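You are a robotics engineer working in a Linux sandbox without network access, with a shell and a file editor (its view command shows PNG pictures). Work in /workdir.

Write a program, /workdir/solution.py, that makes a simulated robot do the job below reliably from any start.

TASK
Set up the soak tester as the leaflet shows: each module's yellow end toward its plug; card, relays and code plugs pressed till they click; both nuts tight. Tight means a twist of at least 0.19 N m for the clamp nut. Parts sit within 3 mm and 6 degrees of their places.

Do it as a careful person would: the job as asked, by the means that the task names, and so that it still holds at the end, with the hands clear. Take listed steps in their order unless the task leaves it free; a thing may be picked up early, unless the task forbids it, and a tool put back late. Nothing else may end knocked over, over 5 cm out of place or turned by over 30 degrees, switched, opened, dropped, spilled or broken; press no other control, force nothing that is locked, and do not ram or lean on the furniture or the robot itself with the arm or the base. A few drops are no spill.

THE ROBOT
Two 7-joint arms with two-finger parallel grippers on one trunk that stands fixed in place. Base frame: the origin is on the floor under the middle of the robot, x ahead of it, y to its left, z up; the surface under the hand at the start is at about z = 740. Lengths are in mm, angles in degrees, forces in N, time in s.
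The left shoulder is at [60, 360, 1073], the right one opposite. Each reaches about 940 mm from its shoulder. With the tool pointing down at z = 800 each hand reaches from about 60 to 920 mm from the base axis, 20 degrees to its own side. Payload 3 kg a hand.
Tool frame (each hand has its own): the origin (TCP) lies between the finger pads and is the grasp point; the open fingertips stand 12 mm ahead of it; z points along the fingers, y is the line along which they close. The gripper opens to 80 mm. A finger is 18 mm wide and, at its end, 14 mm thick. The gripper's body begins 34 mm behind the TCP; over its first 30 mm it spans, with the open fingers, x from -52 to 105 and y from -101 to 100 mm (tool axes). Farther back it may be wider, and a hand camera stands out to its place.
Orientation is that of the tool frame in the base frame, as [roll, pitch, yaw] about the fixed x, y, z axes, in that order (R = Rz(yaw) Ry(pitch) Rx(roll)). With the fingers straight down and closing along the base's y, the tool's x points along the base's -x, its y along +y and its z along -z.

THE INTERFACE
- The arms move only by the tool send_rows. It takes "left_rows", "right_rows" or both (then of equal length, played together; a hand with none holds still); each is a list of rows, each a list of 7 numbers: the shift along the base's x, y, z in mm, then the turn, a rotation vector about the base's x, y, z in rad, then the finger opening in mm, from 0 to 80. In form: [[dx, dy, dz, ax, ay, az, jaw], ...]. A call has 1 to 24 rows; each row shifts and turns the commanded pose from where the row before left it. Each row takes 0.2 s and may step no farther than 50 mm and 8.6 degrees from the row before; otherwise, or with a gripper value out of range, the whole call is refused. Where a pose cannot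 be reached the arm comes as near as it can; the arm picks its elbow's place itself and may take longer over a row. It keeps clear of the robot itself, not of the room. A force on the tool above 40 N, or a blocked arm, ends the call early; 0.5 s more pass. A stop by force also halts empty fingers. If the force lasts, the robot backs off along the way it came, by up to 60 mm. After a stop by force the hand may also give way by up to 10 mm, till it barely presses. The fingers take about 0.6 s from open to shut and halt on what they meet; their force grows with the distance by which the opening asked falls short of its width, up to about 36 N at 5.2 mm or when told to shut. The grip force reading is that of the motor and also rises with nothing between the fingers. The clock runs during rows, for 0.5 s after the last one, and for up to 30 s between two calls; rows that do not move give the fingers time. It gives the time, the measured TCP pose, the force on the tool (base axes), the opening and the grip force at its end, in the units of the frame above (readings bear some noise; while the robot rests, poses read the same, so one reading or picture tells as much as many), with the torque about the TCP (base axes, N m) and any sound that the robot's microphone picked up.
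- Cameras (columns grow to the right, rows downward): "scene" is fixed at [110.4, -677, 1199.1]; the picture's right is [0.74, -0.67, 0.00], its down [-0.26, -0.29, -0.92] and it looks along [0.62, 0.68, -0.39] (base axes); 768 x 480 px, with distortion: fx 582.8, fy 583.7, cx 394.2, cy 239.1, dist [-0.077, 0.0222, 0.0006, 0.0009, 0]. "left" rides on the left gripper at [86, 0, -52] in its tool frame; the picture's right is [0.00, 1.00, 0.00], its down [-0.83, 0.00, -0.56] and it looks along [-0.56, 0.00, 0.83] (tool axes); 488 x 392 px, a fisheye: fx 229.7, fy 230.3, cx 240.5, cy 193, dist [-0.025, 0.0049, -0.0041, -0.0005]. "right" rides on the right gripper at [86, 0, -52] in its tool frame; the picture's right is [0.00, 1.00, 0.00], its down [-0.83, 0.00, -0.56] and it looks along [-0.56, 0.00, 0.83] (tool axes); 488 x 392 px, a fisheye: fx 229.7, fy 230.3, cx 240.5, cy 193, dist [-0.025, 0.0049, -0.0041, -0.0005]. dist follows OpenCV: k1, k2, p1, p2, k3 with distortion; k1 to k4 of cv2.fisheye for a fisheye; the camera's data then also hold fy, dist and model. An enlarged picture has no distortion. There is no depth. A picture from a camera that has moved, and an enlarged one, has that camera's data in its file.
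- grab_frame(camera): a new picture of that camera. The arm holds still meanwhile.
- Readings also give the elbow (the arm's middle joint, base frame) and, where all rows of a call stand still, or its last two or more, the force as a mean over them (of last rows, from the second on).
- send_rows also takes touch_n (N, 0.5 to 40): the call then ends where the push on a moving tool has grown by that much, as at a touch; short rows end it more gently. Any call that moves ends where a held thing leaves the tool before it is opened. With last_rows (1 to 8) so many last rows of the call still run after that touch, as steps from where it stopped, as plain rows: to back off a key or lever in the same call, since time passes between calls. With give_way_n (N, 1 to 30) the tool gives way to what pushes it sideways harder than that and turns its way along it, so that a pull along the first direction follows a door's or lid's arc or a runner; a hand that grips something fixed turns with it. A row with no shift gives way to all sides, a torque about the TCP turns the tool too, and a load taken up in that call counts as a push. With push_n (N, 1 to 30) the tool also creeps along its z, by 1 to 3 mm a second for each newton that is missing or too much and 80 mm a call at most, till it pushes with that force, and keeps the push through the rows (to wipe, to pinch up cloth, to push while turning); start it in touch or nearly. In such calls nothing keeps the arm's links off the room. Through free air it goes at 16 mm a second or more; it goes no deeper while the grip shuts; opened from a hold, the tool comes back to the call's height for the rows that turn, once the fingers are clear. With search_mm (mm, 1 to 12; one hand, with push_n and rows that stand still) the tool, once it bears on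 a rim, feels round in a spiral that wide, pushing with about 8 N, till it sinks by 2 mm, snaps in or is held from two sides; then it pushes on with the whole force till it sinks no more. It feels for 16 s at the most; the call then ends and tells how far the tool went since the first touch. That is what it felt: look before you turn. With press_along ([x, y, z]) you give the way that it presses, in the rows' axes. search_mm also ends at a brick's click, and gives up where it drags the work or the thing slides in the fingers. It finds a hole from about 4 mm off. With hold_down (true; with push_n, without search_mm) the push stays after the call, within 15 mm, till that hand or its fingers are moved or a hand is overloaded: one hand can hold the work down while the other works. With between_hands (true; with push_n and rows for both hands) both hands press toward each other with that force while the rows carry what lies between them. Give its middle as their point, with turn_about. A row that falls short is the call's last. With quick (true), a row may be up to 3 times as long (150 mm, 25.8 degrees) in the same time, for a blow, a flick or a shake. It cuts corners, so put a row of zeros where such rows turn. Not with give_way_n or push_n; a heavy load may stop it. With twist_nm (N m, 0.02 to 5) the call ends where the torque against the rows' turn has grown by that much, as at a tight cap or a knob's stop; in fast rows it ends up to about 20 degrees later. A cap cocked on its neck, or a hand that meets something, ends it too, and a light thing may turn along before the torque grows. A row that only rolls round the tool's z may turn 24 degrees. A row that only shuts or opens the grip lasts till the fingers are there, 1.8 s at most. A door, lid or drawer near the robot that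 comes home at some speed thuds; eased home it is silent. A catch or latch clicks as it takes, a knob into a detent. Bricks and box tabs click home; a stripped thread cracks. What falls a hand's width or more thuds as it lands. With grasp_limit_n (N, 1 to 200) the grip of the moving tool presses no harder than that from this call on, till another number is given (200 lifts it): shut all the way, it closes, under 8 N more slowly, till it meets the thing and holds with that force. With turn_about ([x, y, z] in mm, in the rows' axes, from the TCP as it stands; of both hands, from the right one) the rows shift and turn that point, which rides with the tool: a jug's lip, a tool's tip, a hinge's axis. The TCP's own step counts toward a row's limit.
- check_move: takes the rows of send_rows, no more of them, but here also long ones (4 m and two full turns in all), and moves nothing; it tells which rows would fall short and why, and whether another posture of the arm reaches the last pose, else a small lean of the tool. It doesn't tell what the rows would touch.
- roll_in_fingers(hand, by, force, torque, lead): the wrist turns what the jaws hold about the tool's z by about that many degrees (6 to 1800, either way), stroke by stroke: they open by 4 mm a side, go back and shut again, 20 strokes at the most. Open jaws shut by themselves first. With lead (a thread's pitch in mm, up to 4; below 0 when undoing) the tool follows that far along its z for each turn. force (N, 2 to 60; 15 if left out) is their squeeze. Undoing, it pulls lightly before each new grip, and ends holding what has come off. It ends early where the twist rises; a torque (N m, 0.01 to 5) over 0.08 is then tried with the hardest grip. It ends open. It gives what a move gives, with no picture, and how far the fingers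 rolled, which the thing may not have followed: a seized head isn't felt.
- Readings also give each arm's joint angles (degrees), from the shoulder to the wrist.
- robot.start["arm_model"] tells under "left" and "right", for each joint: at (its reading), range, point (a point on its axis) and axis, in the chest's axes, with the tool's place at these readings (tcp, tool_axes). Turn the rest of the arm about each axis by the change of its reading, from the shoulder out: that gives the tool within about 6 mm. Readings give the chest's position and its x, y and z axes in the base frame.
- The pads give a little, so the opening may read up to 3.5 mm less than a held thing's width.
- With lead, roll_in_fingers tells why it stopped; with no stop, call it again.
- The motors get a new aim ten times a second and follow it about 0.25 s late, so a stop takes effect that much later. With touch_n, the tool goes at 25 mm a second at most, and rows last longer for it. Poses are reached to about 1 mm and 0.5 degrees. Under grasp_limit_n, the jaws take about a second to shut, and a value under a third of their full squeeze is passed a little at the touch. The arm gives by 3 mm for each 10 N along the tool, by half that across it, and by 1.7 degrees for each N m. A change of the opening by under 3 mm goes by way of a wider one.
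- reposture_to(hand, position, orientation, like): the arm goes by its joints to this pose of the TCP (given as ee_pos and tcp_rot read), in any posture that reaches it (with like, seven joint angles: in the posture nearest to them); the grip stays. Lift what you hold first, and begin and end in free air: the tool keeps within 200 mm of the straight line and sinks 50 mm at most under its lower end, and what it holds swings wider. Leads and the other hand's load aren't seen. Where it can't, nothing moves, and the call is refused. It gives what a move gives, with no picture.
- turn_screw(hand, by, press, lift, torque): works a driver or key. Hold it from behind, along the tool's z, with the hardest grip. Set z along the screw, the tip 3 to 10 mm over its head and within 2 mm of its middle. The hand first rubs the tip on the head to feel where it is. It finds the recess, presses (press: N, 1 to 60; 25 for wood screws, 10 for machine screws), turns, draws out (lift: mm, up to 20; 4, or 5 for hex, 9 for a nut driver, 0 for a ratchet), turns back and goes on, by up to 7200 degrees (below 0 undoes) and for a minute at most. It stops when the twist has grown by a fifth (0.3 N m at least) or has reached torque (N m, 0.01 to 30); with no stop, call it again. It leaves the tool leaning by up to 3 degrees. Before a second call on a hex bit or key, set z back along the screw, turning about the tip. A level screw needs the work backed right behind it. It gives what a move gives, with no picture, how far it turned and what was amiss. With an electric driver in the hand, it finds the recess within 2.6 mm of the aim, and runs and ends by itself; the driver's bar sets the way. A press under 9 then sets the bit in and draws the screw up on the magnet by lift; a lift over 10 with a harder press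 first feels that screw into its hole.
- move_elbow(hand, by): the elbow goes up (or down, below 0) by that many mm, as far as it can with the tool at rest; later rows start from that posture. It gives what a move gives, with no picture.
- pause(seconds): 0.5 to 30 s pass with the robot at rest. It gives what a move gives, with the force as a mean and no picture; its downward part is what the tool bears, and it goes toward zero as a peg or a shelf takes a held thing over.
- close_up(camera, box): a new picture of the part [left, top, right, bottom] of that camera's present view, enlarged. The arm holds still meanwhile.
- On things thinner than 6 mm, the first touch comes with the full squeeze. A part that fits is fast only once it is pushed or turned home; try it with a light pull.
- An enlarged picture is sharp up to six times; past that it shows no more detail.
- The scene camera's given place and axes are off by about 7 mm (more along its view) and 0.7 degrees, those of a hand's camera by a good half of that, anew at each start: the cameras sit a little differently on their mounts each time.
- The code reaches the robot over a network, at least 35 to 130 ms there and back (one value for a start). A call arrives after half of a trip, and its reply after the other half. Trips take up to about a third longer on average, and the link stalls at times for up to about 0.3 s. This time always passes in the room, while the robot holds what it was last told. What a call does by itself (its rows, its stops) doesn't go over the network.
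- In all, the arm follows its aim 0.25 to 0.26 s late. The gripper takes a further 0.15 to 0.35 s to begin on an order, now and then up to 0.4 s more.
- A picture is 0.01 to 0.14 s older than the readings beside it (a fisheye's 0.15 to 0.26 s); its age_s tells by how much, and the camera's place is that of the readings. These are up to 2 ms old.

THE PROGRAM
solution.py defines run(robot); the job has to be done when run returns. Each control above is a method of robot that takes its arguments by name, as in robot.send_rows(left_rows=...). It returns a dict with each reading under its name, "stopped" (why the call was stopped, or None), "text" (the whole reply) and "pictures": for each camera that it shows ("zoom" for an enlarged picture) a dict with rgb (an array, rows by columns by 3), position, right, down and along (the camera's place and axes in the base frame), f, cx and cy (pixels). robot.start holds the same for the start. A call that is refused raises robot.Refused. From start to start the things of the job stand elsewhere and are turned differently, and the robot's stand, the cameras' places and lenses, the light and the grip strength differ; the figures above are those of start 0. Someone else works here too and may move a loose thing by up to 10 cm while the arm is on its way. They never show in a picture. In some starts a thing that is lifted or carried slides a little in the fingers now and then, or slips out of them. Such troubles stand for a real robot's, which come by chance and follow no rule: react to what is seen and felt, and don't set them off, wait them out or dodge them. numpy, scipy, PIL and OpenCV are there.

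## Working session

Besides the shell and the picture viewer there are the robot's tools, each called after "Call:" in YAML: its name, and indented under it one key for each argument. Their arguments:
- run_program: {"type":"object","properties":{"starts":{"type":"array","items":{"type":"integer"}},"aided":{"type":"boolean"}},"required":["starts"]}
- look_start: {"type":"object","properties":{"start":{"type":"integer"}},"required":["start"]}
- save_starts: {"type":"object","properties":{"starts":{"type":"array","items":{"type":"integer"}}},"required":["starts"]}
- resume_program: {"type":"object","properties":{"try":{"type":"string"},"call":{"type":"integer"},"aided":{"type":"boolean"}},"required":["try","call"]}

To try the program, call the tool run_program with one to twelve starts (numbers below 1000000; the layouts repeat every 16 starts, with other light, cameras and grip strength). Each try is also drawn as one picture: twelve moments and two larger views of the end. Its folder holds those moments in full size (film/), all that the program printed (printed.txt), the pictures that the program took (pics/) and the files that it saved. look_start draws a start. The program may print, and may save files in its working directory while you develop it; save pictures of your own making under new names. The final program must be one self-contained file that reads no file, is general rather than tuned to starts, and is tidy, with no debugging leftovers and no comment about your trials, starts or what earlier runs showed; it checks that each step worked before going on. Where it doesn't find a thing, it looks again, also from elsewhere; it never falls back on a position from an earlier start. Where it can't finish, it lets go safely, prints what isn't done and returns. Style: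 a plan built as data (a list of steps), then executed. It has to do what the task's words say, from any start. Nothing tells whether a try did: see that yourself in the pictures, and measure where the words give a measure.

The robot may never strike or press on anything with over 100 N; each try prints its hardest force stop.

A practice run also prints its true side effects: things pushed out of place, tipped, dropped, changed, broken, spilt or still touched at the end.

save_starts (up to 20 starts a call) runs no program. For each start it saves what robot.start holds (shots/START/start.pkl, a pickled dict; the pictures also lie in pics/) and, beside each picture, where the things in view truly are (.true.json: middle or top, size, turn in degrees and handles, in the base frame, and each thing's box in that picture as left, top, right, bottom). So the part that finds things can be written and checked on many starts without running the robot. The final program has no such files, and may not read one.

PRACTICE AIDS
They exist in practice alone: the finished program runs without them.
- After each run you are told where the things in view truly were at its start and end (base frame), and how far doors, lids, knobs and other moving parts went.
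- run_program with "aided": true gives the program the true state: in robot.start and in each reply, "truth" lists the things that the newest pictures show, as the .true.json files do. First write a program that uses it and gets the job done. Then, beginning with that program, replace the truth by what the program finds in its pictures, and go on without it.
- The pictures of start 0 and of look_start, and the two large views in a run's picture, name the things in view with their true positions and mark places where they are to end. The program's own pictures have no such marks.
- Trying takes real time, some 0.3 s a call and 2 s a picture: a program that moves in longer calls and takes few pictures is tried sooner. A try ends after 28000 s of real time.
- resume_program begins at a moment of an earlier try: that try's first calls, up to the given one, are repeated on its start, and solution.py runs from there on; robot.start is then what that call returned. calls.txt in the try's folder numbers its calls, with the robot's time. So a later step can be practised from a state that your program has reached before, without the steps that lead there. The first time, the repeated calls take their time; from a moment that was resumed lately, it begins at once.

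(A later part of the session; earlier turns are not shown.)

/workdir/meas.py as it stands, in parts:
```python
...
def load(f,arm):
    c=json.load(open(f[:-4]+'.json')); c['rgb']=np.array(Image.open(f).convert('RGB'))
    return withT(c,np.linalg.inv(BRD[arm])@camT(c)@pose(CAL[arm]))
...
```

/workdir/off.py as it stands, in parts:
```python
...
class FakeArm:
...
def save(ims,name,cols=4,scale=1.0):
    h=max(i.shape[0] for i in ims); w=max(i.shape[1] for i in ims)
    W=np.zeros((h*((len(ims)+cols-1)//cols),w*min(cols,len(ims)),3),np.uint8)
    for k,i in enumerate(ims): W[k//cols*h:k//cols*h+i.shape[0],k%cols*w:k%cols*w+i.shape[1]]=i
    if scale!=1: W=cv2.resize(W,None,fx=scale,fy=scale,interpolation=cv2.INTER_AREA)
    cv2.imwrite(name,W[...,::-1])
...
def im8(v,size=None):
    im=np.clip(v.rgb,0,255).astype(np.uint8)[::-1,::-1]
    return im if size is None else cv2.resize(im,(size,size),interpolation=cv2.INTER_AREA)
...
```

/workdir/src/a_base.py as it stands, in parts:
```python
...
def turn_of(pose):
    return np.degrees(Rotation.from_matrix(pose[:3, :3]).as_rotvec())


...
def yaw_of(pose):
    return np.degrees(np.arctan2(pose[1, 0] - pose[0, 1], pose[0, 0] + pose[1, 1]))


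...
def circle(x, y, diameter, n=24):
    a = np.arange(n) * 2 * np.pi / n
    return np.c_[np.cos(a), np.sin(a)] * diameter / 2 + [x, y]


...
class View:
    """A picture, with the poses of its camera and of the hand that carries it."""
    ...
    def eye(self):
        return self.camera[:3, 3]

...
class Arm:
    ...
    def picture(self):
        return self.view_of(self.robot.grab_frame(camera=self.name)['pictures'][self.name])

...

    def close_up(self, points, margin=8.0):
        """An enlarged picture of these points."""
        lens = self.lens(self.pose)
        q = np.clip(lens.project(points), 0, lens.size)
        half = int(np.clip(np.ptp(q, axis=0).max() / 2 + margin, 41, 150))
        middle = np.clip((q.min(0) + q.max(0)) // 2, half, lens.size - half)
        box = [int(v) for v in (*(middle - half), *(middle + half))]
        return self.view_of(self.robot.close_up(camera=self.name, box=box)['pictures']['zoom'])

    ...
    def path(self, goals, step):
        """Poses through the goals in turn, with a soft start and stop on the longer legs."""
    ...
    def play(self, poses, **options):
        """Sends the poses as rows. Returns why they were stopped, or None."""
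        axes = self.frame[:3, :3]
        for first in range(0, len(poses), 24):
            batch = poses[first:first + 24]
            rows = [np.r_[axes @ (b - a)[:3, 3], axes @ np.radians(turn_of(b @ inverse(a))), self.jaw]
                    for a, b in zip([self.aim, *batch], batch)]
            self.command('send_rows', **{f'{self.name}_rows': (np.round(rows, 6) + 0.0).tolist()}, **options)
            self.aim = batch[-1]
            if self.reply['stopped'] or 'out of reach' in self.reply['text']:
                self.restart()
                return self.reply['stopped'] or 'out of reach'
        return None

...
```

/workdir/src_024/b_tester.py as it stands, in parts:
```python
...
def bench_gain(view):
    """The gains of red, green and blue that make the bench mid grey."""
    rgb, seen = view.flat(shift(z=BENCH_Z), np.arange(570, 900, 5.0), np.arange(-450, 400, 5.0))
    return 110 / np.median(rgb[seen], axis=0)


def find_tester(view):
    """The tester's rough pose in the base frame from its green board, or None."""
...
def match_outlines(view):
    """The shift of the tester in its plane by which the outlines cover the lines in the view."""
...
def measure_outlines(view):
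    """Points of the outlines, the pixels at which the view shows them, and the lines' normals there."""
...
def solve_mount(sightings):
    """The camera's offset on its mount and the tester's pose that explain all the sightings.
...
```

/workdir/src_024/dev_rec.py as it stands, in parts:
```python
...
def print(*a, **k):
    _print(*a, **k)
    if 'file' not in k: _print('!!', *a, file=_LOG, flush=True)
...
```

Call:
run_program:
  starts: [62,63,64,65,66,67,68,69,70,71,72,73]

```text
start 62: the program ran to its end; ended at 155 s after 99 calls; force stops 0; side effects: none; picture: runs/024_start62/film.png
truly, at the start (base frame, mm): test socket middle [592.0, 130.0, 745.0], turned -89.0 degrees; test socket middle [645.0, 248.0, 745.0], turned -120.0 degrees; test socket middle [753.0, 144.0, 745.0], turned -127.0 degrees; test socket middle [676.0, 135.0, 745.0], turned -45.0 degrees; reference module middle [592.0, 180.0, 744.0], turned -120.0 degrees; reference module middle [679.0, 349.0, 744.0], turned -79.0 degrees; reference module middle [741.0, 293.0, 744.0], turned -84.0 degrees; reference module middle [783.0, 243.0, 744.0], turned -71.0 degrees; clamp bar middle [880.0, 187.0, 757.0], turned -82.0 degrees; logger card middle [865.0, -366.0, 769.0], turned -79.0 degrees; relay middle [678.0, -126.0, 750.0], turned -63.0 degrees; relay middle [800.0, -322.0, 750.0], turned -121.0 degrees; relay middle [757.0, -277.0, 750.0], turned -116.0 degrees; relay middle [669.0, -444.0, 750.0], turned -71.0 degrees; code plug middle [753.0, -369.0, 748.0], turned -84.0 degrees; code plug middle [682.0, -233.0, 748.0], turned -114.0 degrees
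truly, at the end (base frame, mm): test socket middle [592.0, 130.0, 745.0], turned -89.0 degrees; test socket middle [645.0, 248.0, 745.0], turned -120.0 degrees; test socket middle [753.0, 144.0, 745.0], turned -127.0 degrees; test socket middle [676.0, 135.0, 745.0], turned -45.0 degrees; reference module middle [592.0, 180.0, 744.0], turned -120.0 degrees; reference module middle [679.0, 349.0, 744.0], turned -79.0 degrees; reference module middle [741.0, 293.0, 744.0], turned -84.0 degrees; reference module middle [783.0, 243.0, 744.0], turned -71.0 degrees; clamp bar middle [880.0, 187.0, 757.0], turned -82.0 degrees; logger card middle [865.0, -366.0, 769.0], turned -79.0 degrees; relay middle [678.0, -126.0, 750.0], turned -63.0 degrees; relay middle [800.0, -322.0, 750.0], turned -121.0 degrees; relay middle [757.0, -277.0, 750.0], turned -116.0 degrees; relay middle [669.0, -444.0, 750.0], turned -71.0 degrees; code plug middle [753.0, -369.0, 748.0], turned -84.0 degrees; code plug middle [682.0, -233.0, 748.0], turned -114.0 degrees
the outlines on the board are not clear to see
not done: gather module, gather relay, gather yellow plug, gather red plug, gather white plug, gather blue plug, gather nut, install socket 1, install socket 2, install socket 3, install socket 4, install module 1, install module 2, install module 3, install module 4, install card, install relay 1, install relay 2, install relay 3, install relay 4, install yellow plug, install red plug, install white plug, install blue plug, install clamp bar, install left nut, install right nut, tighten right nut, tighten left nut

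start 63: the program ran to its end; ended at 2171 s after 952 calls; force stops 0; side effects: none; picture: runs/024_start63/film.png
truly, at the start (base frame, mm): test socket middle [671.0, 133.0, 745.0], turned -76.0 degrees; test socket middle [594.0, 112.0, 745.0], turned -103.0 degrees; test socket middle [782.0, 127.0, 745.0], turned -100.0 degrees; test socket middle [757.0, 208.0, 745.0], turned -85.0 degrees; reference module middle [617.0, 295.0, 744.0], turned -100.0 degrees; reference module middle [588.0, 228.0, 744.0], turned -127.0 degrees; reference module middle [690.0, 233.0, 744.0], turned -55.0 degrees; reference module middle [730.0, 359.0, 744.0], turned -60.0 degrees; clamp bar middle [886.0, 215.0, 757.0], turned -111.0 degrees; logger card middle [930.0, -355.0, 769.0], turned -125.0 degrees; relay middle [644.0, -142.0, 750.0], turned -54.0 degrees; relay middle [655.0, -268.0, 750.0], turned -104.0 degrees; relay middle [813.0, -289.0, 750.0], turned -97.0 degrees; relay middle [813.0, -411.0, 750.0], turned -69.0 degrees; code plug middle [696.0, -345.0, 748.0], turned -126.0 degrees; code plug middle [828.0, -201.0, 748.0], turned -75.0 degrees
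truly, at the end (base frame, mm): test socket middle [780.0, -74.0, 759.0], turned -90.0 degrees; test socket middle [780.0, -26.0, 759.0], turned -90.0 degrees; test socket middle [780.0, -122.0, 759.0], turned -90.0 degrees; test socket middle [780.0, 21.0, 759.0], turned -90.0 degrees; reference module middle [780.0, -121.0, 766.0], turned -90.0 degrees; reference module middle [780.0, -26.0, 766.0], turned -90.0 degrees; reference module middle [780.0, -74.0, 766.0], turned -90.0 degrees; reference module middle [779.0, 21.0, 766.0], turned -90.0 degrees; clamp bar middle [788.0, -51.0, 771.0], turned -90.0 degrees; logger card middle [846.0, -50.0, 779.0], turned -90.0 degrees; relay middle [820.0, 22.0, 764.0], turned -90.0 degrees; relay middle [820.0, -74.0, 764.0], turned 90.0 degrees; relay middle [820.0, -26.0, 764.0], turned -90.0 degrees; relay middle [820.0, -122.0, 764.0], turned 90.0 degrees; code plug middle [738.0, 22.0, 763.0], turned -91.0 degrees; code plug middle [738.0, -26.0, 763.0], turned -90.0 degrees
socket 3: the socket is not where it was
relay 2: the relay is not where it was
clamp bar: the right arm was stopped: stopped in row 3 (right hand): the held thing left the tool; the commanded pose is 
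clamp bar: the clamp bar does not come to stand
the soak tester is set up

start 64: the program ran to its end; ended at 1498 s after 632 calls; force stops 0; side effects: none; picture: runs/024_start64/film.png
truly, at the start (base frame, mm): test socket middle [614.0, 19.0, 745.0], turned -75.0 degrees; test socket middle [685.0, 115.0, 745.0], turned -122.0 degrees; test socket middle [822.0, 154.0, 745.0], turned -64.0 degrees; test socket middle [688.0, 200.0, 745.0], turned -62.0 degrees; reference module middle [620.0, 280.0, 744.0], turned -121.0 degrees; reference module middle [790.0, 374.0, 744.0], turned -111.0 degrees; reference module middle [740.0, 274.0, 744.0], turned -57.0 degrees; reference module middle [683.0, 350.0, 744.0], turned -99.0 degrees; clamp bar middle [913.0, 124.0, 757.0], turned -82.0 degrees; logger card middle [903.0, -392.0, 769.0], turned -111.0 degrees; relay middle [744.0, -256.0, 750.0], turned -107.0 degrees; relay middle [792.0, -269.0, 750.0], turned -82.0 degrees; relay middle [672.0, -253.0, 750.0], turned -86.0 degrees; relay middle [835.0, -330.0, 750.0], turned -73.0 degrees; code plug middle [597.0, -299.0, 748.0], turned -85.0 degrees; code plug middle [645.0, -131.0, 748.0], turned -114.0 degrees
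truly, at the end (base frame, mm): test socket middle [780.0, 22.0, 759.0], turned -90.0 degrees; test socket middle [780.0, -74.0, 759.0], turned -90.0 degrees; test socket middle [780.0, -122.0, 759.0], turned -90.0 degrees; test socket middle [780.0, -26.0, 759.0], turned 90.0 degrees; reference module middle [780.0, -122.0, 766.0], turned -90.0 degrees; reference module middle [779.0, 22.0, 766.0], turned -89.0 degrees; reference module middle [780.0, -26.0, 766.0], turned -90.0 degrees; reference module middle [781.0, -74.0, 766.0], turned -90.0 degrees; clamp bar middle [788.0, -50.0, 771.0], turned -90.0 degrees; logger card middle [846.0, -50.0, 779.0], turned -90.0 degrees; relay middle [820.0, -74.0, 764.0], turned -91.0 degrees; relay middle [820.0, -122.0, 764.0], turned -90.0 degrees; relay middle [820.0, 22.0, 765.0], turned 90.0 degrees; relay middle [820.0, -26.0, 764.0], turned -90.0 degrees; code plug middle [738.0, 22.0, 763.0], turned -90.0 degrees; code plug middle [738.0, -26.0, 763.0], turned -90.0 degrees
the soak tester is set up

start 65: the program ran to its end; ended at 1664 s after 717 calls; force stops 0; side effects: none; picture: runs/024_start65/film.png
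truly, at the start (base frame, mm): test socket middle [663.0, 26.0, 745.0], turned -111.0 degrees; test socket middle [668.0, 157.0, 745.0], turned -97.0 degrees; test socket middle [798.0, 154.0, 745.0], turned -81.0 degrees; test socket middle [804.0, 224.0, 745.0], turned -113.0 degrees; reference module middle [736.0, 237.0, 744.0], turned -119.0 degrees; reference module middle [651.0, 265.0, 744.0], turned -98.0 degrees; reference module middle [723.0, 291.0, 744.0], turned -69.0 degrees; reference module middle [804.0, 286.0, 744.0], turned -121.0 degrees; clamp bar middle [884.0, 276.0, 757.0], turned -94.0 degrees; logger card middle [929.0, -387.0, 769.0], turned -85.0 degrees; relay middle [691.0, -196.0, 750.0], turned -98.0 degrees; relay middle [793.0, -232.0, 750.0], turned -102.0 degrees; relay middle [751.0, -293.0, 750.0], turned -78.0 degrees; relay middle [661.0, -358.0, 750.0], turned -119.0 degrees; code plug middle [787.0, -360.0, 748.0], turned -82.0 degrees; code plug middle [693.0, -119.0, 748.0], turned -92.0 degrees
truly, at the end (base frame, mm): test socket middle [780.0, 22.0, 759.0], turned -90.0 degrees; test socket middle [780.0, -26.0, 759.0], turned -90.0 degrees; test socket middle [780.0, -122.0, 759.0], turned -90.0 degrees; test socket middle [780.0, -75.0, 759.0], turned -90.0 degrees; reference module middle [780.0, -122.0, 766.0], turned -89.0 degrees; reference module middle [780.0, -75.0, 766.0], turned -90.0 degrees; reference module middle [780.0, 22.0, 766.0], turned -90.0 degrees; reference module middle [779.0, -26.0, 766.0], turned -90.0 degrees; clamp bar middle [788.0, -51.0, 771.0], turned -90.0 degrees; logger card middle [846.0, -50.0, 779.0], turned -90.0 degrees; relay middle [820.0, 22.0, 764.0], turned -90.0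 degrees; relay middle [820.0, -122.0, 764.0], turned 90.0 degrees; relay middle [820.0, -74.0, 764.0], turned -91.0 degrees; relay middle [820.0, -26.0, 765.0], turned 90.0 degrees; code plug middle [738.0, 22.0, 763.0], turned -90.0 degrees; code plug middle [738.0, -26.0, 763.0], turned -90.0 degrees
relay 1: the relay is not where it was
the soak tester is set up

start 66: the program ran to its end; ended at 1705 s after 766 calls; force stops 0; side effects: none; picture: runs/024_start66/film.png
truly, at the start (base frame, mm): test socket middle [697.0, 113.0, 745.0], turned -55.0 degrees; test socket middle [709.0, 214.0, 745.0], turned -101.0 degrees; test socket middle [808.0, 155.0, 745.0], turned -81.0 degrees; test socket middle [774.0, 226.0, 745.0], turned -84.0 degrees; reference module middle [614.0, 199.0, 744.0], turned -80.0 degrees; reference module middle [709.0, 285.0, 744.0], turned -70.0 degrees; reference module middle [833.0, 229.0, 744.0], turned -61.0 degrees; reference module middle [837.0, 350.0, 744.0], turned -131.0 degrees; clamp bar middle [906.0, 214.0, 757.0], turned -82.0 degrees; logger card middle [859.0, -392.0, 769.0], turned -61.0 degrees; relay middle [688.0, -146.0, 750.0], turned -90.0 degrees; relay middle [698.0, -206.0, 750.0], turned -83.0 degrees; relay middle [679.0, -377.0, 750.0], turned -80.0 degrees; relay middle [765.0, -454.0, 750.0], turned -70.0 degrees; code plug middle [630.0, -299.0, 748.0], turned -83.0 degrees; code plug middle [750.0, -204.0, 748.0], turned -86.0 degrees
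truly, at the end (base frame, mm): test socket middle [780.0, -26.0, 759.0], turned 90.0 degrees; test socket middle [780.0, -122.0, 759.0], turned -90.0 degrees; test socket middle [780.0, -75.0, 759.0], turned -90.0 degrees; test socket middle [780.0, 22.0, 759.0], turned -90.0 degrees; reference module middle [779.0, -26.0, 766.0], turned -90.0 degrees; reference module middle [780.0, 22.0, 766.0], turned -90.0 degrees; reference module middle [779.0, -122.0, 766.0], turned -90.0 degrees; reference module middle [780.0, -75.0, 766.0], turned -90.0 degrees; clamp bar middle [788.0, -51.0, 771.0], turned -90.0 degrees; logger card middle [846.0, -50.0, 779.0], turned -90.0 degrees; relay middle [820.0, 22.0, 765.0], turned -90.0 degrees; relay middle [820.0, -74.0, 764.0], turned -90.0 degrees; relay middle [820.0, -122.0, 764.0], turned -90.0 degrees; relay middle [820.0, -26.0, 765.0], turned -90.0 degrees; code plug middle [738.0, 22.0, 763.0], turned -90.0 degrees; code plug middle [738.0, -26.0, 763.0], turned -90.0 degrees
clamp bar: the clamp bar is not where it was
clamp bar: the right arm was stopped: stopped in row 9 (right hand): the held thing left the tool; the commanded pose is 
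the soak tester is set up

start 67: the program ran to its end; ended at 1542 s after 686 calls; force stops 0; side effects: none; picture: runs/024_start67/film.png
truly, at the start (base frame, mm): test socket middle [596.0, 94.0, 745.0], turned -82.0 degrees; test socket middle [658.0, 230.0, 745.0], turned -75.0 degrees; test socket middle [687.0, 74.0, 745.0], turned -87.0 degrees; test socket middle [810.0, 133.0, 745.0], turned -112.0 degrees; reference module middle [766.0, 215.0, 744.0], turned -132.0 degrees; reference module middle [680.0, 356.0, 744.0], turned -99.0 degrees; reference module middle [837.0, 237.0, 744.0], turned -64.0 degrees; reference module middle [837.0, 320.0, 744.0], turned -108.0 degrees; clamp bar middle [887.0, 270.0, 757.0], turned -93.0 degrees; logger card middle [835.0, -347.0, 769.0], turned -79.0 degrees; relay middle [672.0, -217.0, 750.0], turned -112.0 degrees; relay middle [771.0, -225.0, 750.0], turned -59.0 degrees; relay middle [771.0, -348.0, 750.0], turned -121.0 degrees; relay middle [685.0, -454.0, 750.0], turned -71.0 degrees; code plug middle [628.0, -230.0, 748.0], turned -59.0 degrees; code plug middle [689.0, -146.0, 748.0], turned -58.0 degrees
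truly, at the end (base frame, mm): test socket middle [780.0, -27.0, 759.0], turned -90.0 degrees; test socket middle [780.0, -75.0, 759.0], turned -90.0 degrees; test socket middle [780.0, 22.0, 759.0], turned -90.0 degrees; test socket middle [780.0, -123.0, 759.0], turned -90.0 degrees; reference module middle [779.0, -74.0, 766.0], turned -90.0 degrees; reference module middle [781.0, -122.0, 766.0], turned -90.0 degrees; reference module middle [779.0, -26.0, 766.0], turned -90.0 degrees; reference module middle [781.0, 22.0, 766.0], turned -90.0 degrees; clamp bar middle [788.0, -50.0, 771.0], turned -90.0 degrees; logger card middle [846.0, -50.0, 779.0], turned -90.0 degrees; relay middle [820.0, 22.0, 764.0], turned -90.0 degrees; relay middle [820.0, -74.0, 764.0], turned -90.0 degrees; relay middle [820.0, -26.0, 765.0], turned -90.0 degrees; relay middle [820.0, -122.0, 764.0], turned -90.0 degrees; code plug middle [738.0, 22.0, 763.0], turned -90.0 degrees; code plug middle [738.0, -26.0, 763.0], turned -90.0 degrees
socket 4: the left arm was stopped: stopped in row 24 (left hand): the held thing left the tool; the commanded pose is n
the soak tester is set up

start 68: the program ran to its end; ended at 1605 s after 678 calls; force stops 0; side effects: none; picture: runs/024_start68/film.png
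truly, at the start (base frame, mm): test socket middle [641.0, 74.0, 745.0], turned -114.0 degrees; test socket middle [711.0, 170.0, 745.0], turned -62.0 degrees; test socket middle [790.0, 162.0, 745.0], turned -122.0 degrees; test socket middle [785.0, 227.0, 745.0], turned -99.0 degrees; reference module middle [664.0, 245.0, 744.0], turned -99.0 degrees; reference module middle [718.0, 320.0, 744.0], turned -76.0 degrees; reference module middle [714.0, 250.0, 744.0], turned -107.0 degrees; reference module middle [787.0, 328.0, 744.0], turned -119.0 degrees; clamp bar middle [868.0, 230.0, 757.0], turned -94.0 degrees; logger card middle [918.0, -386.0, 769.0], turned -54.0 degrees; relay middle [688.0, -146.0, 750.0], turned -96.0 degrees; relay middle [662.0, -245.0, 750.0], turned -119.0 degrees; relay middle [743.0, -250.0, 750.0], turned -104.0 degrees; relay middle [677.0, -408.0, 750.0], turned -92.0 degrees; code plug middle [711.0, -343.0, 748.0], turned -97.0 degrees; code plug middle [644.0, -175.0, 748.0], turned -109.0 degrees
truly, at the end (base frame, mm): test socket middle [780.0, -26.0, 759.0], turned -90.0 degrees; test socket middle [780.0, -74.0, 759.0], turned -90.0 degrees; test socket middle [780.0, -122.0, 759.0], turned -90.0 degrees; test socket middle [780.0, 22.0, 759.0], turned -90.0 degrees; reference module middle [780.0, -122.0, 766.0], turned -90.0 degrees; reference module middle [781.0, 22.0, 766.0], turned -90.0 degrees; reference module middle [780.0, -74.0, 766.0], turned -90.0 degrees; reference module middle [780.0, -27.0, 766.0], turned -90.0 degrees; clamp bar middle [788.0, -50.0, 771.0], turned -90.0 degrees; logger card middle [846.0, -50.0, 779.0], turned -90.0 degrees; relay middle [820.0, 22.0, 764.0], turned -90.0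 degrees; relay middle [820.0, -26.0, 764.0], turned 90.0 degrees; relay middle [820.0, -74.0, 764.0], turned -89.0 degrees; relay middle [820.0, -122.0, 764.0], turned -90.0 degrees; code plug middle [738.0, 22.0, 763.0], turned -90.0 degrees; code plug middle [738.0, -26.0, 763.0], turned -90.0 degrees
socket 4: the left arm was stopped: stopped in row 16 (left hand): the held thing left the tool; the commanded pose is n
the soak tester is set up

start 69: the program ran to its end; ended at 1668 s after 962 calls; force stops 0; side effects: none; picture: runs/024_start69/film.png
truly, at the start (base frame, mm): test socket middle [640.0, 154.0, 745.0], turned -80.0 degrees; test socket middle [707.0, 229.0, 745.0], turned -84.0 degrees; test socket middle [723.0, 121.0, 745.0], turned -83.0 degrees; test socket middle [810.0, 177.0, 745.0], turned -46.0 degrees; reference module middle [831.0, 272.0, 744.0], turned -89.0 degrees; reference module middle [766.0, 241.0, 744.0], turned -103.0 degrees; reference module middle [751.0, 289.0, 744.0], turned -104.0 degrees; reference module middle [758.0, 335.0, 744.0], turned -73.0 degrees; clamp bar middle [887.0, 232.0, 757.0], turned -92.0 degrees; logger card middle [894.0, -357.0, 769.0], turned -98.0 degrees; relay middle [775.0, -212.0, 750.0], turned -92.0 degrees; relay middle [820.0, -294.0, 750.0], turned -82.0 degrees; relay middle [661.0, -311.0, 750.0], turned -70.0 degrees; relay middle [656.0, -354.0, 750.0], turned -68.0 degrees; code plug middle [593.0, -269.0, 748.0], turned -133.0 degrees; code plug middle [615.0, -134.0, 748.0], turned -85.0 degrees
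truly, at the end (base frame, mm): test socket middle [780.0, 22.0, 759.0], turned -90.0 degrees; test socket middle [780.0, -27.0, 759.0], turned 90.0 degrees; test socket middle [780.0, -74.0, 759.0], turned -90.0 degrees; test socket middle [780.0, -122.0, 759.0], turned -90.0 degrees; reference module middle [780.0, 22.0, 766.0], turned -90.0 degrees; reference module middle [779.0, -27.0, 766.0], turned -91.0 degrees; reference module middle [780.0, -122.0, 766.0], turned -90.0 degrees; reference module middle [779.0, -74.0, 766.0], turned -90.0 degrees; clamp bar middle [876.0, 233.0, 757.0], turned -92.0 degrees; logger card middle [846.0, -50.0, 779.0], turned -90.0 degrees; relay middle [820.0, -122.0, 764.0], turned -90.0 degrees; relay middle [820.0, -26.0, 764.0], turned -90.0 degrees; relay middle [820.0, -74.0, 765.0], turned 90.0 degrees; relay middle [820.0, 22.0, 764.0], turned 90.0 degrees; code plug middle [738.0, 22.0, 763.0], turned -90.0 degrees; code plug middle [738.0, -26.0, 763.0], turned -90.0 degrees
module 4: the left arm was stopped: stopped in row 14 (left hand): the held thing left the tool; the commanded pose is n
module 4: the module is not where it was
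yellow plug: no click was heard
yellow plug: the left arm was stopped: stopped in row 12 (left hand): the held thing left the tool; the commanded pose is n
clamp bar: the left arm was stopped: stopped in row 9 (left hand): the held thing left the tool; the commanded pose is no
clamp bar: no clamp bar is within reach
clamp bar: no clamp bar is within reach
clamp bar: no clamp bar is within reach
clamp bar: no clamp bar is within reach
clamp bar: no clamp bar is within reach
clamp bar: no clamp bar is within reach
clamp bar: no clamp bar is within reach
clamp bar: no clamp bar is within reach
clamp bar: given up
not done: install clamp bar, install left nut, install right nut, tighten right nut, tighten left nut

start 70: the program ran to its end; ended at 2373 s after 1142 calls; force stops 0; side effects: none; picture: runs/024_start70/film.png
truly, at the start (base frame, mm): test socket middle [612.0, 106.0, 745.0], turned -71.0 degrees; test socket middle [679.0, 198.0, 745.0], turned -116.0 degrees; test socket middle [777.0, 115.0, 745.0], turned -117.0 degrees; test socket middle [753.0, 226.0, 745.0], turned -92.0 degrees; reference module middle [620.0, 195.0, 744.0], turned -122.0 degrees; reference module middle [729.0, 355.0, 744.0], turned -48.0 degrees; reference module middle [786.0, 300.0, 744.0], turned -90.0 degrees; reference module middle [801.0, 384.0, 744.0], turned -89.0 degrees; clamp bar middle [857.0, 255.0, 757.0], turned -86.0 degrees; logger card middle [890.0, -380.0, 769.0], turned -117.0 degrees; relay middle [776.0, -205.0, 750.0], turned -88.0 degrees; relay middle [739.0, -280.0, 750.0], turned -90.0 degrees; relay middle [808.0, -363.0, 750.0], turned -62.0 degrees; relay middle [831.0, -458.0, 750.0], turned -106.0 degrees;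 code plug middle [708.0, -365.0, 748.0], turned -71.0 degrees; code plug middle [629.0, -144.0, 748.0], turned -84.0 degrees
truly, at the end (base frame, mm): test socket middle [780.0, -26.0, 759.0], turned -90.0 degrees; test socket middle [780.0, -74.0, 759.0], turned -90.0 degrees; test socket middle [780.0, -122.0, 759.0], turned 90.0 degrees; test socket middle [780.0, 22.0, 759.0], turned -90.0 degrees; reference module middle [779.0, -26.0, 766.0], turned -90.0 degrees; reference module middle [780.0, -122.0, 766.0], turned -90.0 degrees; reference module middle [779.0, -74.0, 766.0], turned -90.0 degrees; reference module middle [780.0, 22.0, 766.0], turned -90.0 degrees; clamp bar middle [788.0, -50.0, 771.0], turned -90.0 degrees; logger card middle [846.0, -50.0, 779.0], turned -90.0 degrees; relay middle [820.0, -122.0, 764.0], turned -90.0 degrees; relay middle [820.0, -74.0, 764.0], turned -90.0 degrees; relay middle [820.0, 22.0, 764.0], turned -90.0 degrees; relay middle [820.0, -26.0, 764.0], turned -90.0 degrees; code plug middle [738.0, 22.0, 763.0], turned -91.0 degrees; code plug middle [738.0, -26.0, 763.0], turned -90.0 degrees
module 1: the module is not where it was
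module 3: the left arm was stopped: stopped in row 19 (left hand): the held thing left the tool; the commanded pose is n
module 4: the module is not where it was
module 4: the module is not where it was
module 4: the module is not where it was
left nut: the nut has left its stud
right nut: no nut is within reach
right nut: no nut is within reach
right nut: no nut is within reach
right nut: no nut is within reach
right nut: no nut is within reach
right nut: no nut is within reach
right nut: no nut is within reach
right nut: no nut is within reach
right nut: no nut is within reach
right nut: given up
not done: install right nut, tighten right nut, tighten left nut

start 71: the program ran to its end; ended at 1644 s after 714 calls; force stops 0; side effects: none; picture: runs/024_start71/film.png
truly, at the start (base frame, mm): test socket middle [633.0, 71.0, 745.0], turned -58.0 degrees; test socket middle [670.0, 237.0, 745.0], turned -65.0 degrees; test socket middle [796.0, 141.0, 745.0], turned -127.0 degrees; test socket middle [699.0, 171.0, 745.0], turned -60.0 degrees; reference module middle [800.0, 195.0, 744.0], turned -94.0 degrees; reference module middle [651.0, 367.0, 744.0], turned -97.0 degrees; reference module middle [692.0, 290.0, 744.0], turned -82.0 degrees; reference module middle [777.0, 242.0, 744.0], turned -63.0 degrees; clamp bar middle [884.0, 197.0, 757.0], turned -87.0 degrees; logger card middle [849.0, -414.0, 769.0], turned -58.0 degrees; relay middle [885.0, -183.0, 750.0], turned -95.0 degrees; relay middle [789.0, -257.0, 750.0], turned -80.0 degrees; relay middle [839.0, -291.0, 750.0], turned -118.0 degrees; relay middle [742.0, -409.0, 750.0], turned -92.0 degrees; code plug middle [621.0, -364.0, 748.0], turned -133.0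 degrees; code plug middle [611.0, -212.0, 748.0], turned -94.0 degrees
truly, at the end (base frame, mm): test socket middle [780.0, -26.0, 759.0], turned -90.0 degrees; test socket middle [780.0, -74.0, 759.0], turned -90.0 degrees; test socket middle [780.0, 22.0, 759.0], turned -90.0 degrees; test socket middle [780.0, -122.0, 759.0], turned -90.0 degrees; reference module middle [781.0, 21.0, 766.0], turned -90.0 degrees; reference module middle [780.0, -122.0, 766.0], turned -90.0 degrees; reference module middle [779.0, -75.0, 766.0], turned -90.0 degrees; reference module middle [780.0, -26.0, 766.0], turned -90.0 degrees; clamp bar middle [788.0, -50.0, 771.0], turned -90.0 degrees; logger card middle [846.0, -50.0, 779.0], turned -90.0 degrees; relay middle [820.0, -122.0, 764.0], turned -90.0 degrees; relay middle [820.0, -26.0, 764.0], turned -91.0 degrees; relay middle [820.0, -74.0, 764.0], turned -90.0 degrees; relay middle [820.0, 22.0, 764.0], turned 90.0 degrees; code plug middle [738.0, 22.0, 763.0], turned -90.0 degrees; code plug middle [738.0, -26.0, 763.0], turned -90.0 degrees
relay 1: the relay is not where it was
the soak tester is set up

start 72: the program ran to its end; ended at 1609 s after 666 calls; force stops 0; side effects: none; picture: runs/024_start72/film.png
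truly, at the start (base frame, mm): test socket middle [628.0, 89.0, 745.0], turned -84.0 degrees; test socket middle [688.0, 206.0, 745.0], turned -76.0 degrees; test socket middle [783.0, 136.0, 745.0], turned -109.0 degrees; test socket middle [779.0, 191.0, 745.0], turned -93.0 degrees; reference module middle [623.0, 265.0, 744.0], turned -74.0 degrees; reference module middle [732.0, 345.0, 744.0], turned -117.0 degrees; reference module middle [784.0, 246.0, 744.0], turned -100.0 degrees; reference module middle [705.0, 285.0, 744.0], turned -90.0 degrees; clamp bar middle [874.0, 197.0, 757.0], turned -82.0 degrees; logger card middle [891.0, -383.0, 769.0], turned -58.0 degrees; relay middle [641.0, -149.0, 750.0], turned -51.0 degrees; relay middle [772.0, -259.0, 750.0], turned -73.0 degrees; relay middle [661.0, -239.0, 750.0], turned -95.0 degrees; relay middle [767.0, -388.0, 750.0], turned -112.0 degrees; code plug middle [675.0, -371.0, 748.0], turned -78.0 degrees; code plug middle [650.0, -204.0, 748.0], turned -101.0 degrees
truly, at the end (base frame, mm): test socket middle [780.0, 22.0, 759.0], turned -90.0 degrees; test socket middle [780.0, -122.0, 759.0], turned -90.0 degrees; test socket middle [780.0, -26.0, 759.0], turned -90.0 degrees; test socket middle [780.0, -74.0, 759.0], turned -90.0 degrees; reference module middle [779.0, -74.0, 766.0], turned -90.0 degrees; reference module middle [780.0, -26.0, 766.0], turned -91.0 degrees; reference module middle [780.0, 22.0, 766.0], turned -90.0 degrees; reference module middle [780.0, -122.0, 766.0], turned -90.0 degrees; clamp bar middle [788.0, -50.0, 771.0], turned -90.0 degrees; logger card middle [846.0, -50.0, 779.0], turned -90.0 degrees; relay middle [820.0, 22.0, 764.0], turned -90.0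 degrees; relay middle [820.0, -74.0, 764.0], turned -90.0 degrees; relay middle [820.0, -122.0, 764.0], turned -91.0 degrees; relay middle [820.0, -26.0, 764.0], turned 90.0 degrees; code plug middle [738.0, 22.0, 763.0], turned -90.0 degrees; code plug middle [738.0, -26.0, 763.0], turned -90.0 degrees
the soak tester is set up

start 73: the program ran to its end; ended at 1707 s after 756 calls; force stops 0; side effects: none; picture: runs/024_start73/film.png
truly, at the start (base frame, mm): test socket middle [594.0, 59.0, 745.0], turned -90.0 degrees; test socket middle [613.0, 216.0, 745.0], turned -79.0 degrees; test socket middle [788.0, 134.0, 745.0], turned -63.0 degrees; test socket middle [759.0, 200.0, 745.0], turned -64.0 degrees; reference module middle [654.0, 282.0, 744.0], turned -96.0 degrees; reference module middle [691.0, 356.0, 744.0], turned -58.0 degrees; reference module middle [818.0, 276.0, 744.0], turned -91.0 degrees; reference module middle [769.0, 359.0, 744.0], turned -101.0 degrees; clamp bar middle [898.0, 253.0, 757.0], turned -105.0 degrees; logger card middle [858.0, -383.0, 769.0], turned -92.0 degrees; relay middle [889.0, -230.0, 750.0], turned -85.0 degrees; relay middle [792.0, -297.0, 750.0], turned -55.0 degrees; relay middle [656.0, -371.0, 750.0], turned -114.0 degrees; relay middle [898.0, -291.0, 750.0], turned -73.0 degrees; code plug middle [646.0, -276.0, 748.0], turned -116.0 degrees; code plug middle [601.0, -210.0, 748.0], turned -67.0 degrees
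truly, at the end (base frame, mm): test socket middle [780.0, -74.0, 759.0], turned -90.0 degrees; test socket middle [780.0, -27.0, 759.0], turned -90.0 degrees; test socket middle [780.0, -122.0, 759.0], turned -90.0 degrees; test socket middle [780.0, 21.0, 759.0], turned -90.0 degrees; reference module middle [779.0, -74.0, 766.0], turned -90.0 degrees; reference module middle [781.0, -122.0, 766.0], turned -89.0 degrees; reference module middle [781.0, 21.0, 766.0], turned -90.0 degrees; reference module middle [780.0, -27.0, 766.0], turned -90.0 degrees; clamp bar middle [789.0, -51.0, 771.0], turned -90.0 degrees; logger card middle [846.0, -50.0, 779.0], turned -90.0 degrees; relay middle [820.0, 22.0, 764.0], turned -90.0 degrees; relay middle [820.0, -26.0, 764.0], turned -90.0 degrees; relay middle [820.0, -74.0, 765.0], turned 90.0 degrees; relay middle [820.0, -122.0, 764.0], turned -90.0 degrees; code plug middle [738.0, 22.0, 763.0], turned -91.0 degrees; code plug middle [738.0, -26.0, 763.0], turned -90.0 degrees
socket 2: the socket is not where it was
socket 3: the right arm was stopped: stopped in row 10 (right hand): the held thing left the tool; the commanded pose is
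socket 4: the right arm was stopped: stopped in row 16 (right hand): the held thing left the tool; the commanded pose is
the soak tester is set up
```

```bash
cd /workdir; ls runs/024_start62 runs/024_start62/pics | head -120 | tr '\n' ' '; cat runs/024_start62/calls.txt | awk '{printf "%s:%s ",$1,$4}' | sed 's/send_rows/m/g; s/close_up/Z/g; s/grab_frame/F/g'
```

```text
runs/024_start62: calls.txt film film.png pics printed.txt solution.py  runs/024_start62/pics: 000_left.json 000_left.png 000_right.json 000_right.png 000_scene.json 000_scene.png 005_left.json 005_left.png 006_left.json 006_left.png 009_zoom.json 009_zoom.png 011_zoom.json 011_zoom.png 013_zoom.json 013_zoom.png 016_zoom.json 016_zoom.png 018_zoom.json 018_zoom.png 021_zoom.json 021_zoom.png 023_zoom.json 023_zoom.png 026_zoom.json 026_zoom.png 028_zoom.json 028_zoom.png 031_zoom.json 031_zoom.png 040_right.json 040_right.png 041_right.json 041_right.png 044_zoom.json 044_zoom.png 046_zoom.json 046_zoom.png 048_zoom.json 048_zoom.png 051_zoom.json 051_zoom.png 053_zoom.json 053_zoom.png 056_zoom.json 056_zoom.png 058_zoom.json 058_zoom.png 061_zoom.json 061_zoom.png 063_zoom.json 063_zoom.png 066_zoom.json 066_zoom.png 070_zoom.json 070_zoom.png 072_zoom.json 072_zoom.png 074_zoom.json 074_zoom.png 077_zoom.json 077_zoom.png 079_zoom.json 079_zoom.png 082_zoom.json 082_zoom.png 084_zoom.json 084_zoom.png 087_zoom.json 087_zoom.png 089_zoom.json 089_zoom.png 091_zoom.json 091_zoom.png 095_zoom.json 095_zoom.png 097_zoom.json 097_zoom.png 100_zoom.json 100_zoom.png 102_zoom.json 102_zoom.png 104_zoom.json 104_zoom.png 107_zoom.json 107_zoom.png 109_zoom.json 109_zoom.png 111_zoom.json 111_zoom.png 114_zoom.json 114_zoom.png 116_zoom.json 116_zoom.png 1:m 2:m 3:m 4:F 5:F 6:m 7:Z 8:m 9:Z 10:m 11:Z 12:m 13:Z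 14:m 15:Z 16:m 17:Z 18:m 19:Z 20:m 21:Z 22:m 23:Z 24:m 25:Z 26:m 27:m 28:m 29:m 30:m 31:m 32:F 33:F 34:m 35:Z 36:m 37:Z 38:m 39:Z 40:m 41:Z 42:m 43:Z 44:m 45:Z 46:m 47:Z 48:m 49:Z 50:m 51:Z 52:m 53:Z 54:m 55:m 56:Z 57:m 58:Z 59:m 60:Z 61:m 62:Z 63:m 64:Z 65:m 66:Z 67:m 68:Z 69:m 70:Z 71:m 72:Z 73:m 74:Z 75:m 76:m 77:Z 78:m 79:Z 80:m 81:Z 82:m 83:Z 84:m 85:Z 86:m 87:Z 88:m 89:Z 90:m 91:Z 92:m 93:Z 94:m 95:Z 96:m 97:m 98:m 99:m 
```

View /workdir/runs/024_start62/film.png

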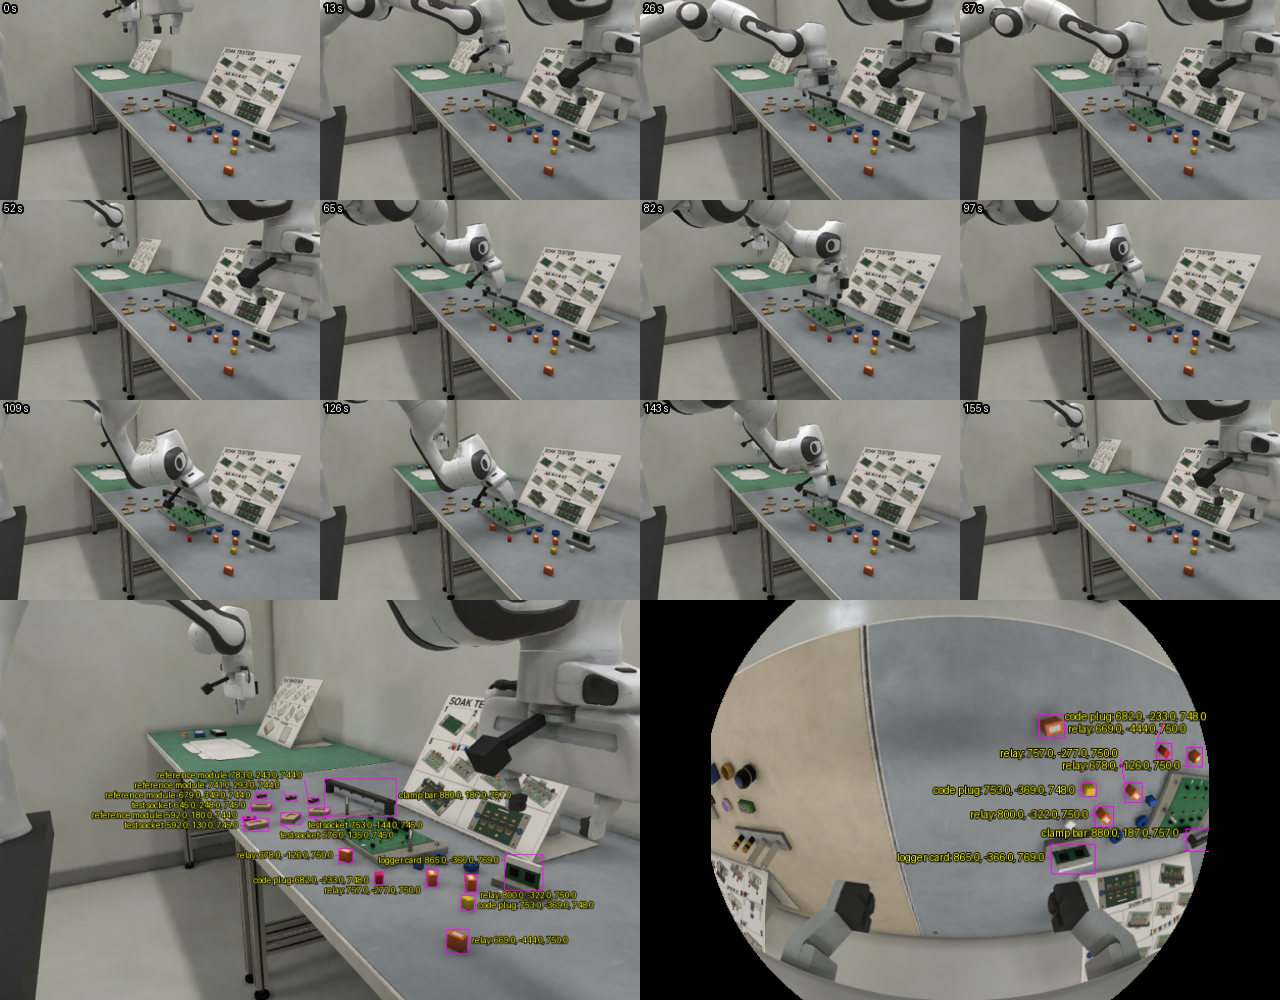

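```bash
cd /workdir; cat >> off.py <<'EOF'
def png(d,name):
    f=f'runs/{d}/pics/{name}'; c=json.load(open(f+'.json')); c['rgb']=np.array(Image.open(f+'.png').convert('RGB')); return c
def pngs(d): return sorted(os.path.basename(f)[:-4] for f in glob.glob(f'runs/{d}/pics/*.png'))
import os
EOF
cat > t10.py <<'EOF'
from off import *
d='024_start62'; N=pngs(d); print(png(d,'044_zoom').keys())
a=FakeArm(np.eye(4),np.eye(4)); a.gain=bench_gain(View(png(d,'040_right'),a)); print(a.gain)
T=find_tester(View(png(d,'041_right'),a)); print(T[:3,3],yaw_of(T)); a.frame=T
Z=[n for n in N if 'zoom' in n and int(n[:3])>41]; ims=[im8(View(png(d,'041_right'),a).rgb) if 0 else np.clip(View(png(d,'041_right'),a).rgb,0,255).astype(np.uint8)]
S=[]
for n in Z[:10]:
    v=View(png(d,n),a); m=match_outlines(v); f=measure_outlines(v); print(n,m[:2,3],len(f[0]),v.size)
    if len(f[0])>=40: S.append((v,f))
    im=np.clip(v.rgb,0,255).astype(np.uint8).copy()
    for q in f[1]: cv2.circle(im,tuple(int(round(x)) for x in q),2,(255,0,255),-1)
    ims.append(cv2.resize(im,(400,400)))
ims[0]=cv2.resize(ims[0],(400,321)); save(ims,'pics/a.png',4)
if len(S)>2: c,t,e=solve_mount(S); print(c[:3,3],turn_of(c),t[:3,3],turn_of(t),e)
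EOF
python t10.py
```

```text
dict_keys(['position', 'right', 'down', 'along', 'f', 'cx', 'cy', 'age_s', 'rgb'])
[0.87 0.82 0.8 ]
[790.  -44.  753.8] 0.0
044_zoom [-5.5 -3. ] 125 [488 488]
046_zoom [ 0.  14.5] 50 [488 488]
048_zoom [ 0.5 -7. ] 59 [488 488]
051_zoom [  1. -15.] 45 [488 488]
053_zoom [-7. -8.] 56 [488 488]
056_zoom [-11.   9.] 44 [488 488]
058_zoom [-5. 14.] 46 [488 488]
061_zoom [-1.  5.] 62 [488 488]
063_zoom [ -2.5 -15. ] 69 [488 488]
066_zoom [ -5.5 -11.5] 90 [488 488]
[  1.91   1.59 -14.17] [ 0.44 -0.33 -1.04] [-12.33  -2.02  11.7 ] [-0.85 -3.39  0.5 ] [11.1  15.47  6.65 12.98 12.62  0.48 11.13  7.6   7.13 10.28]
```

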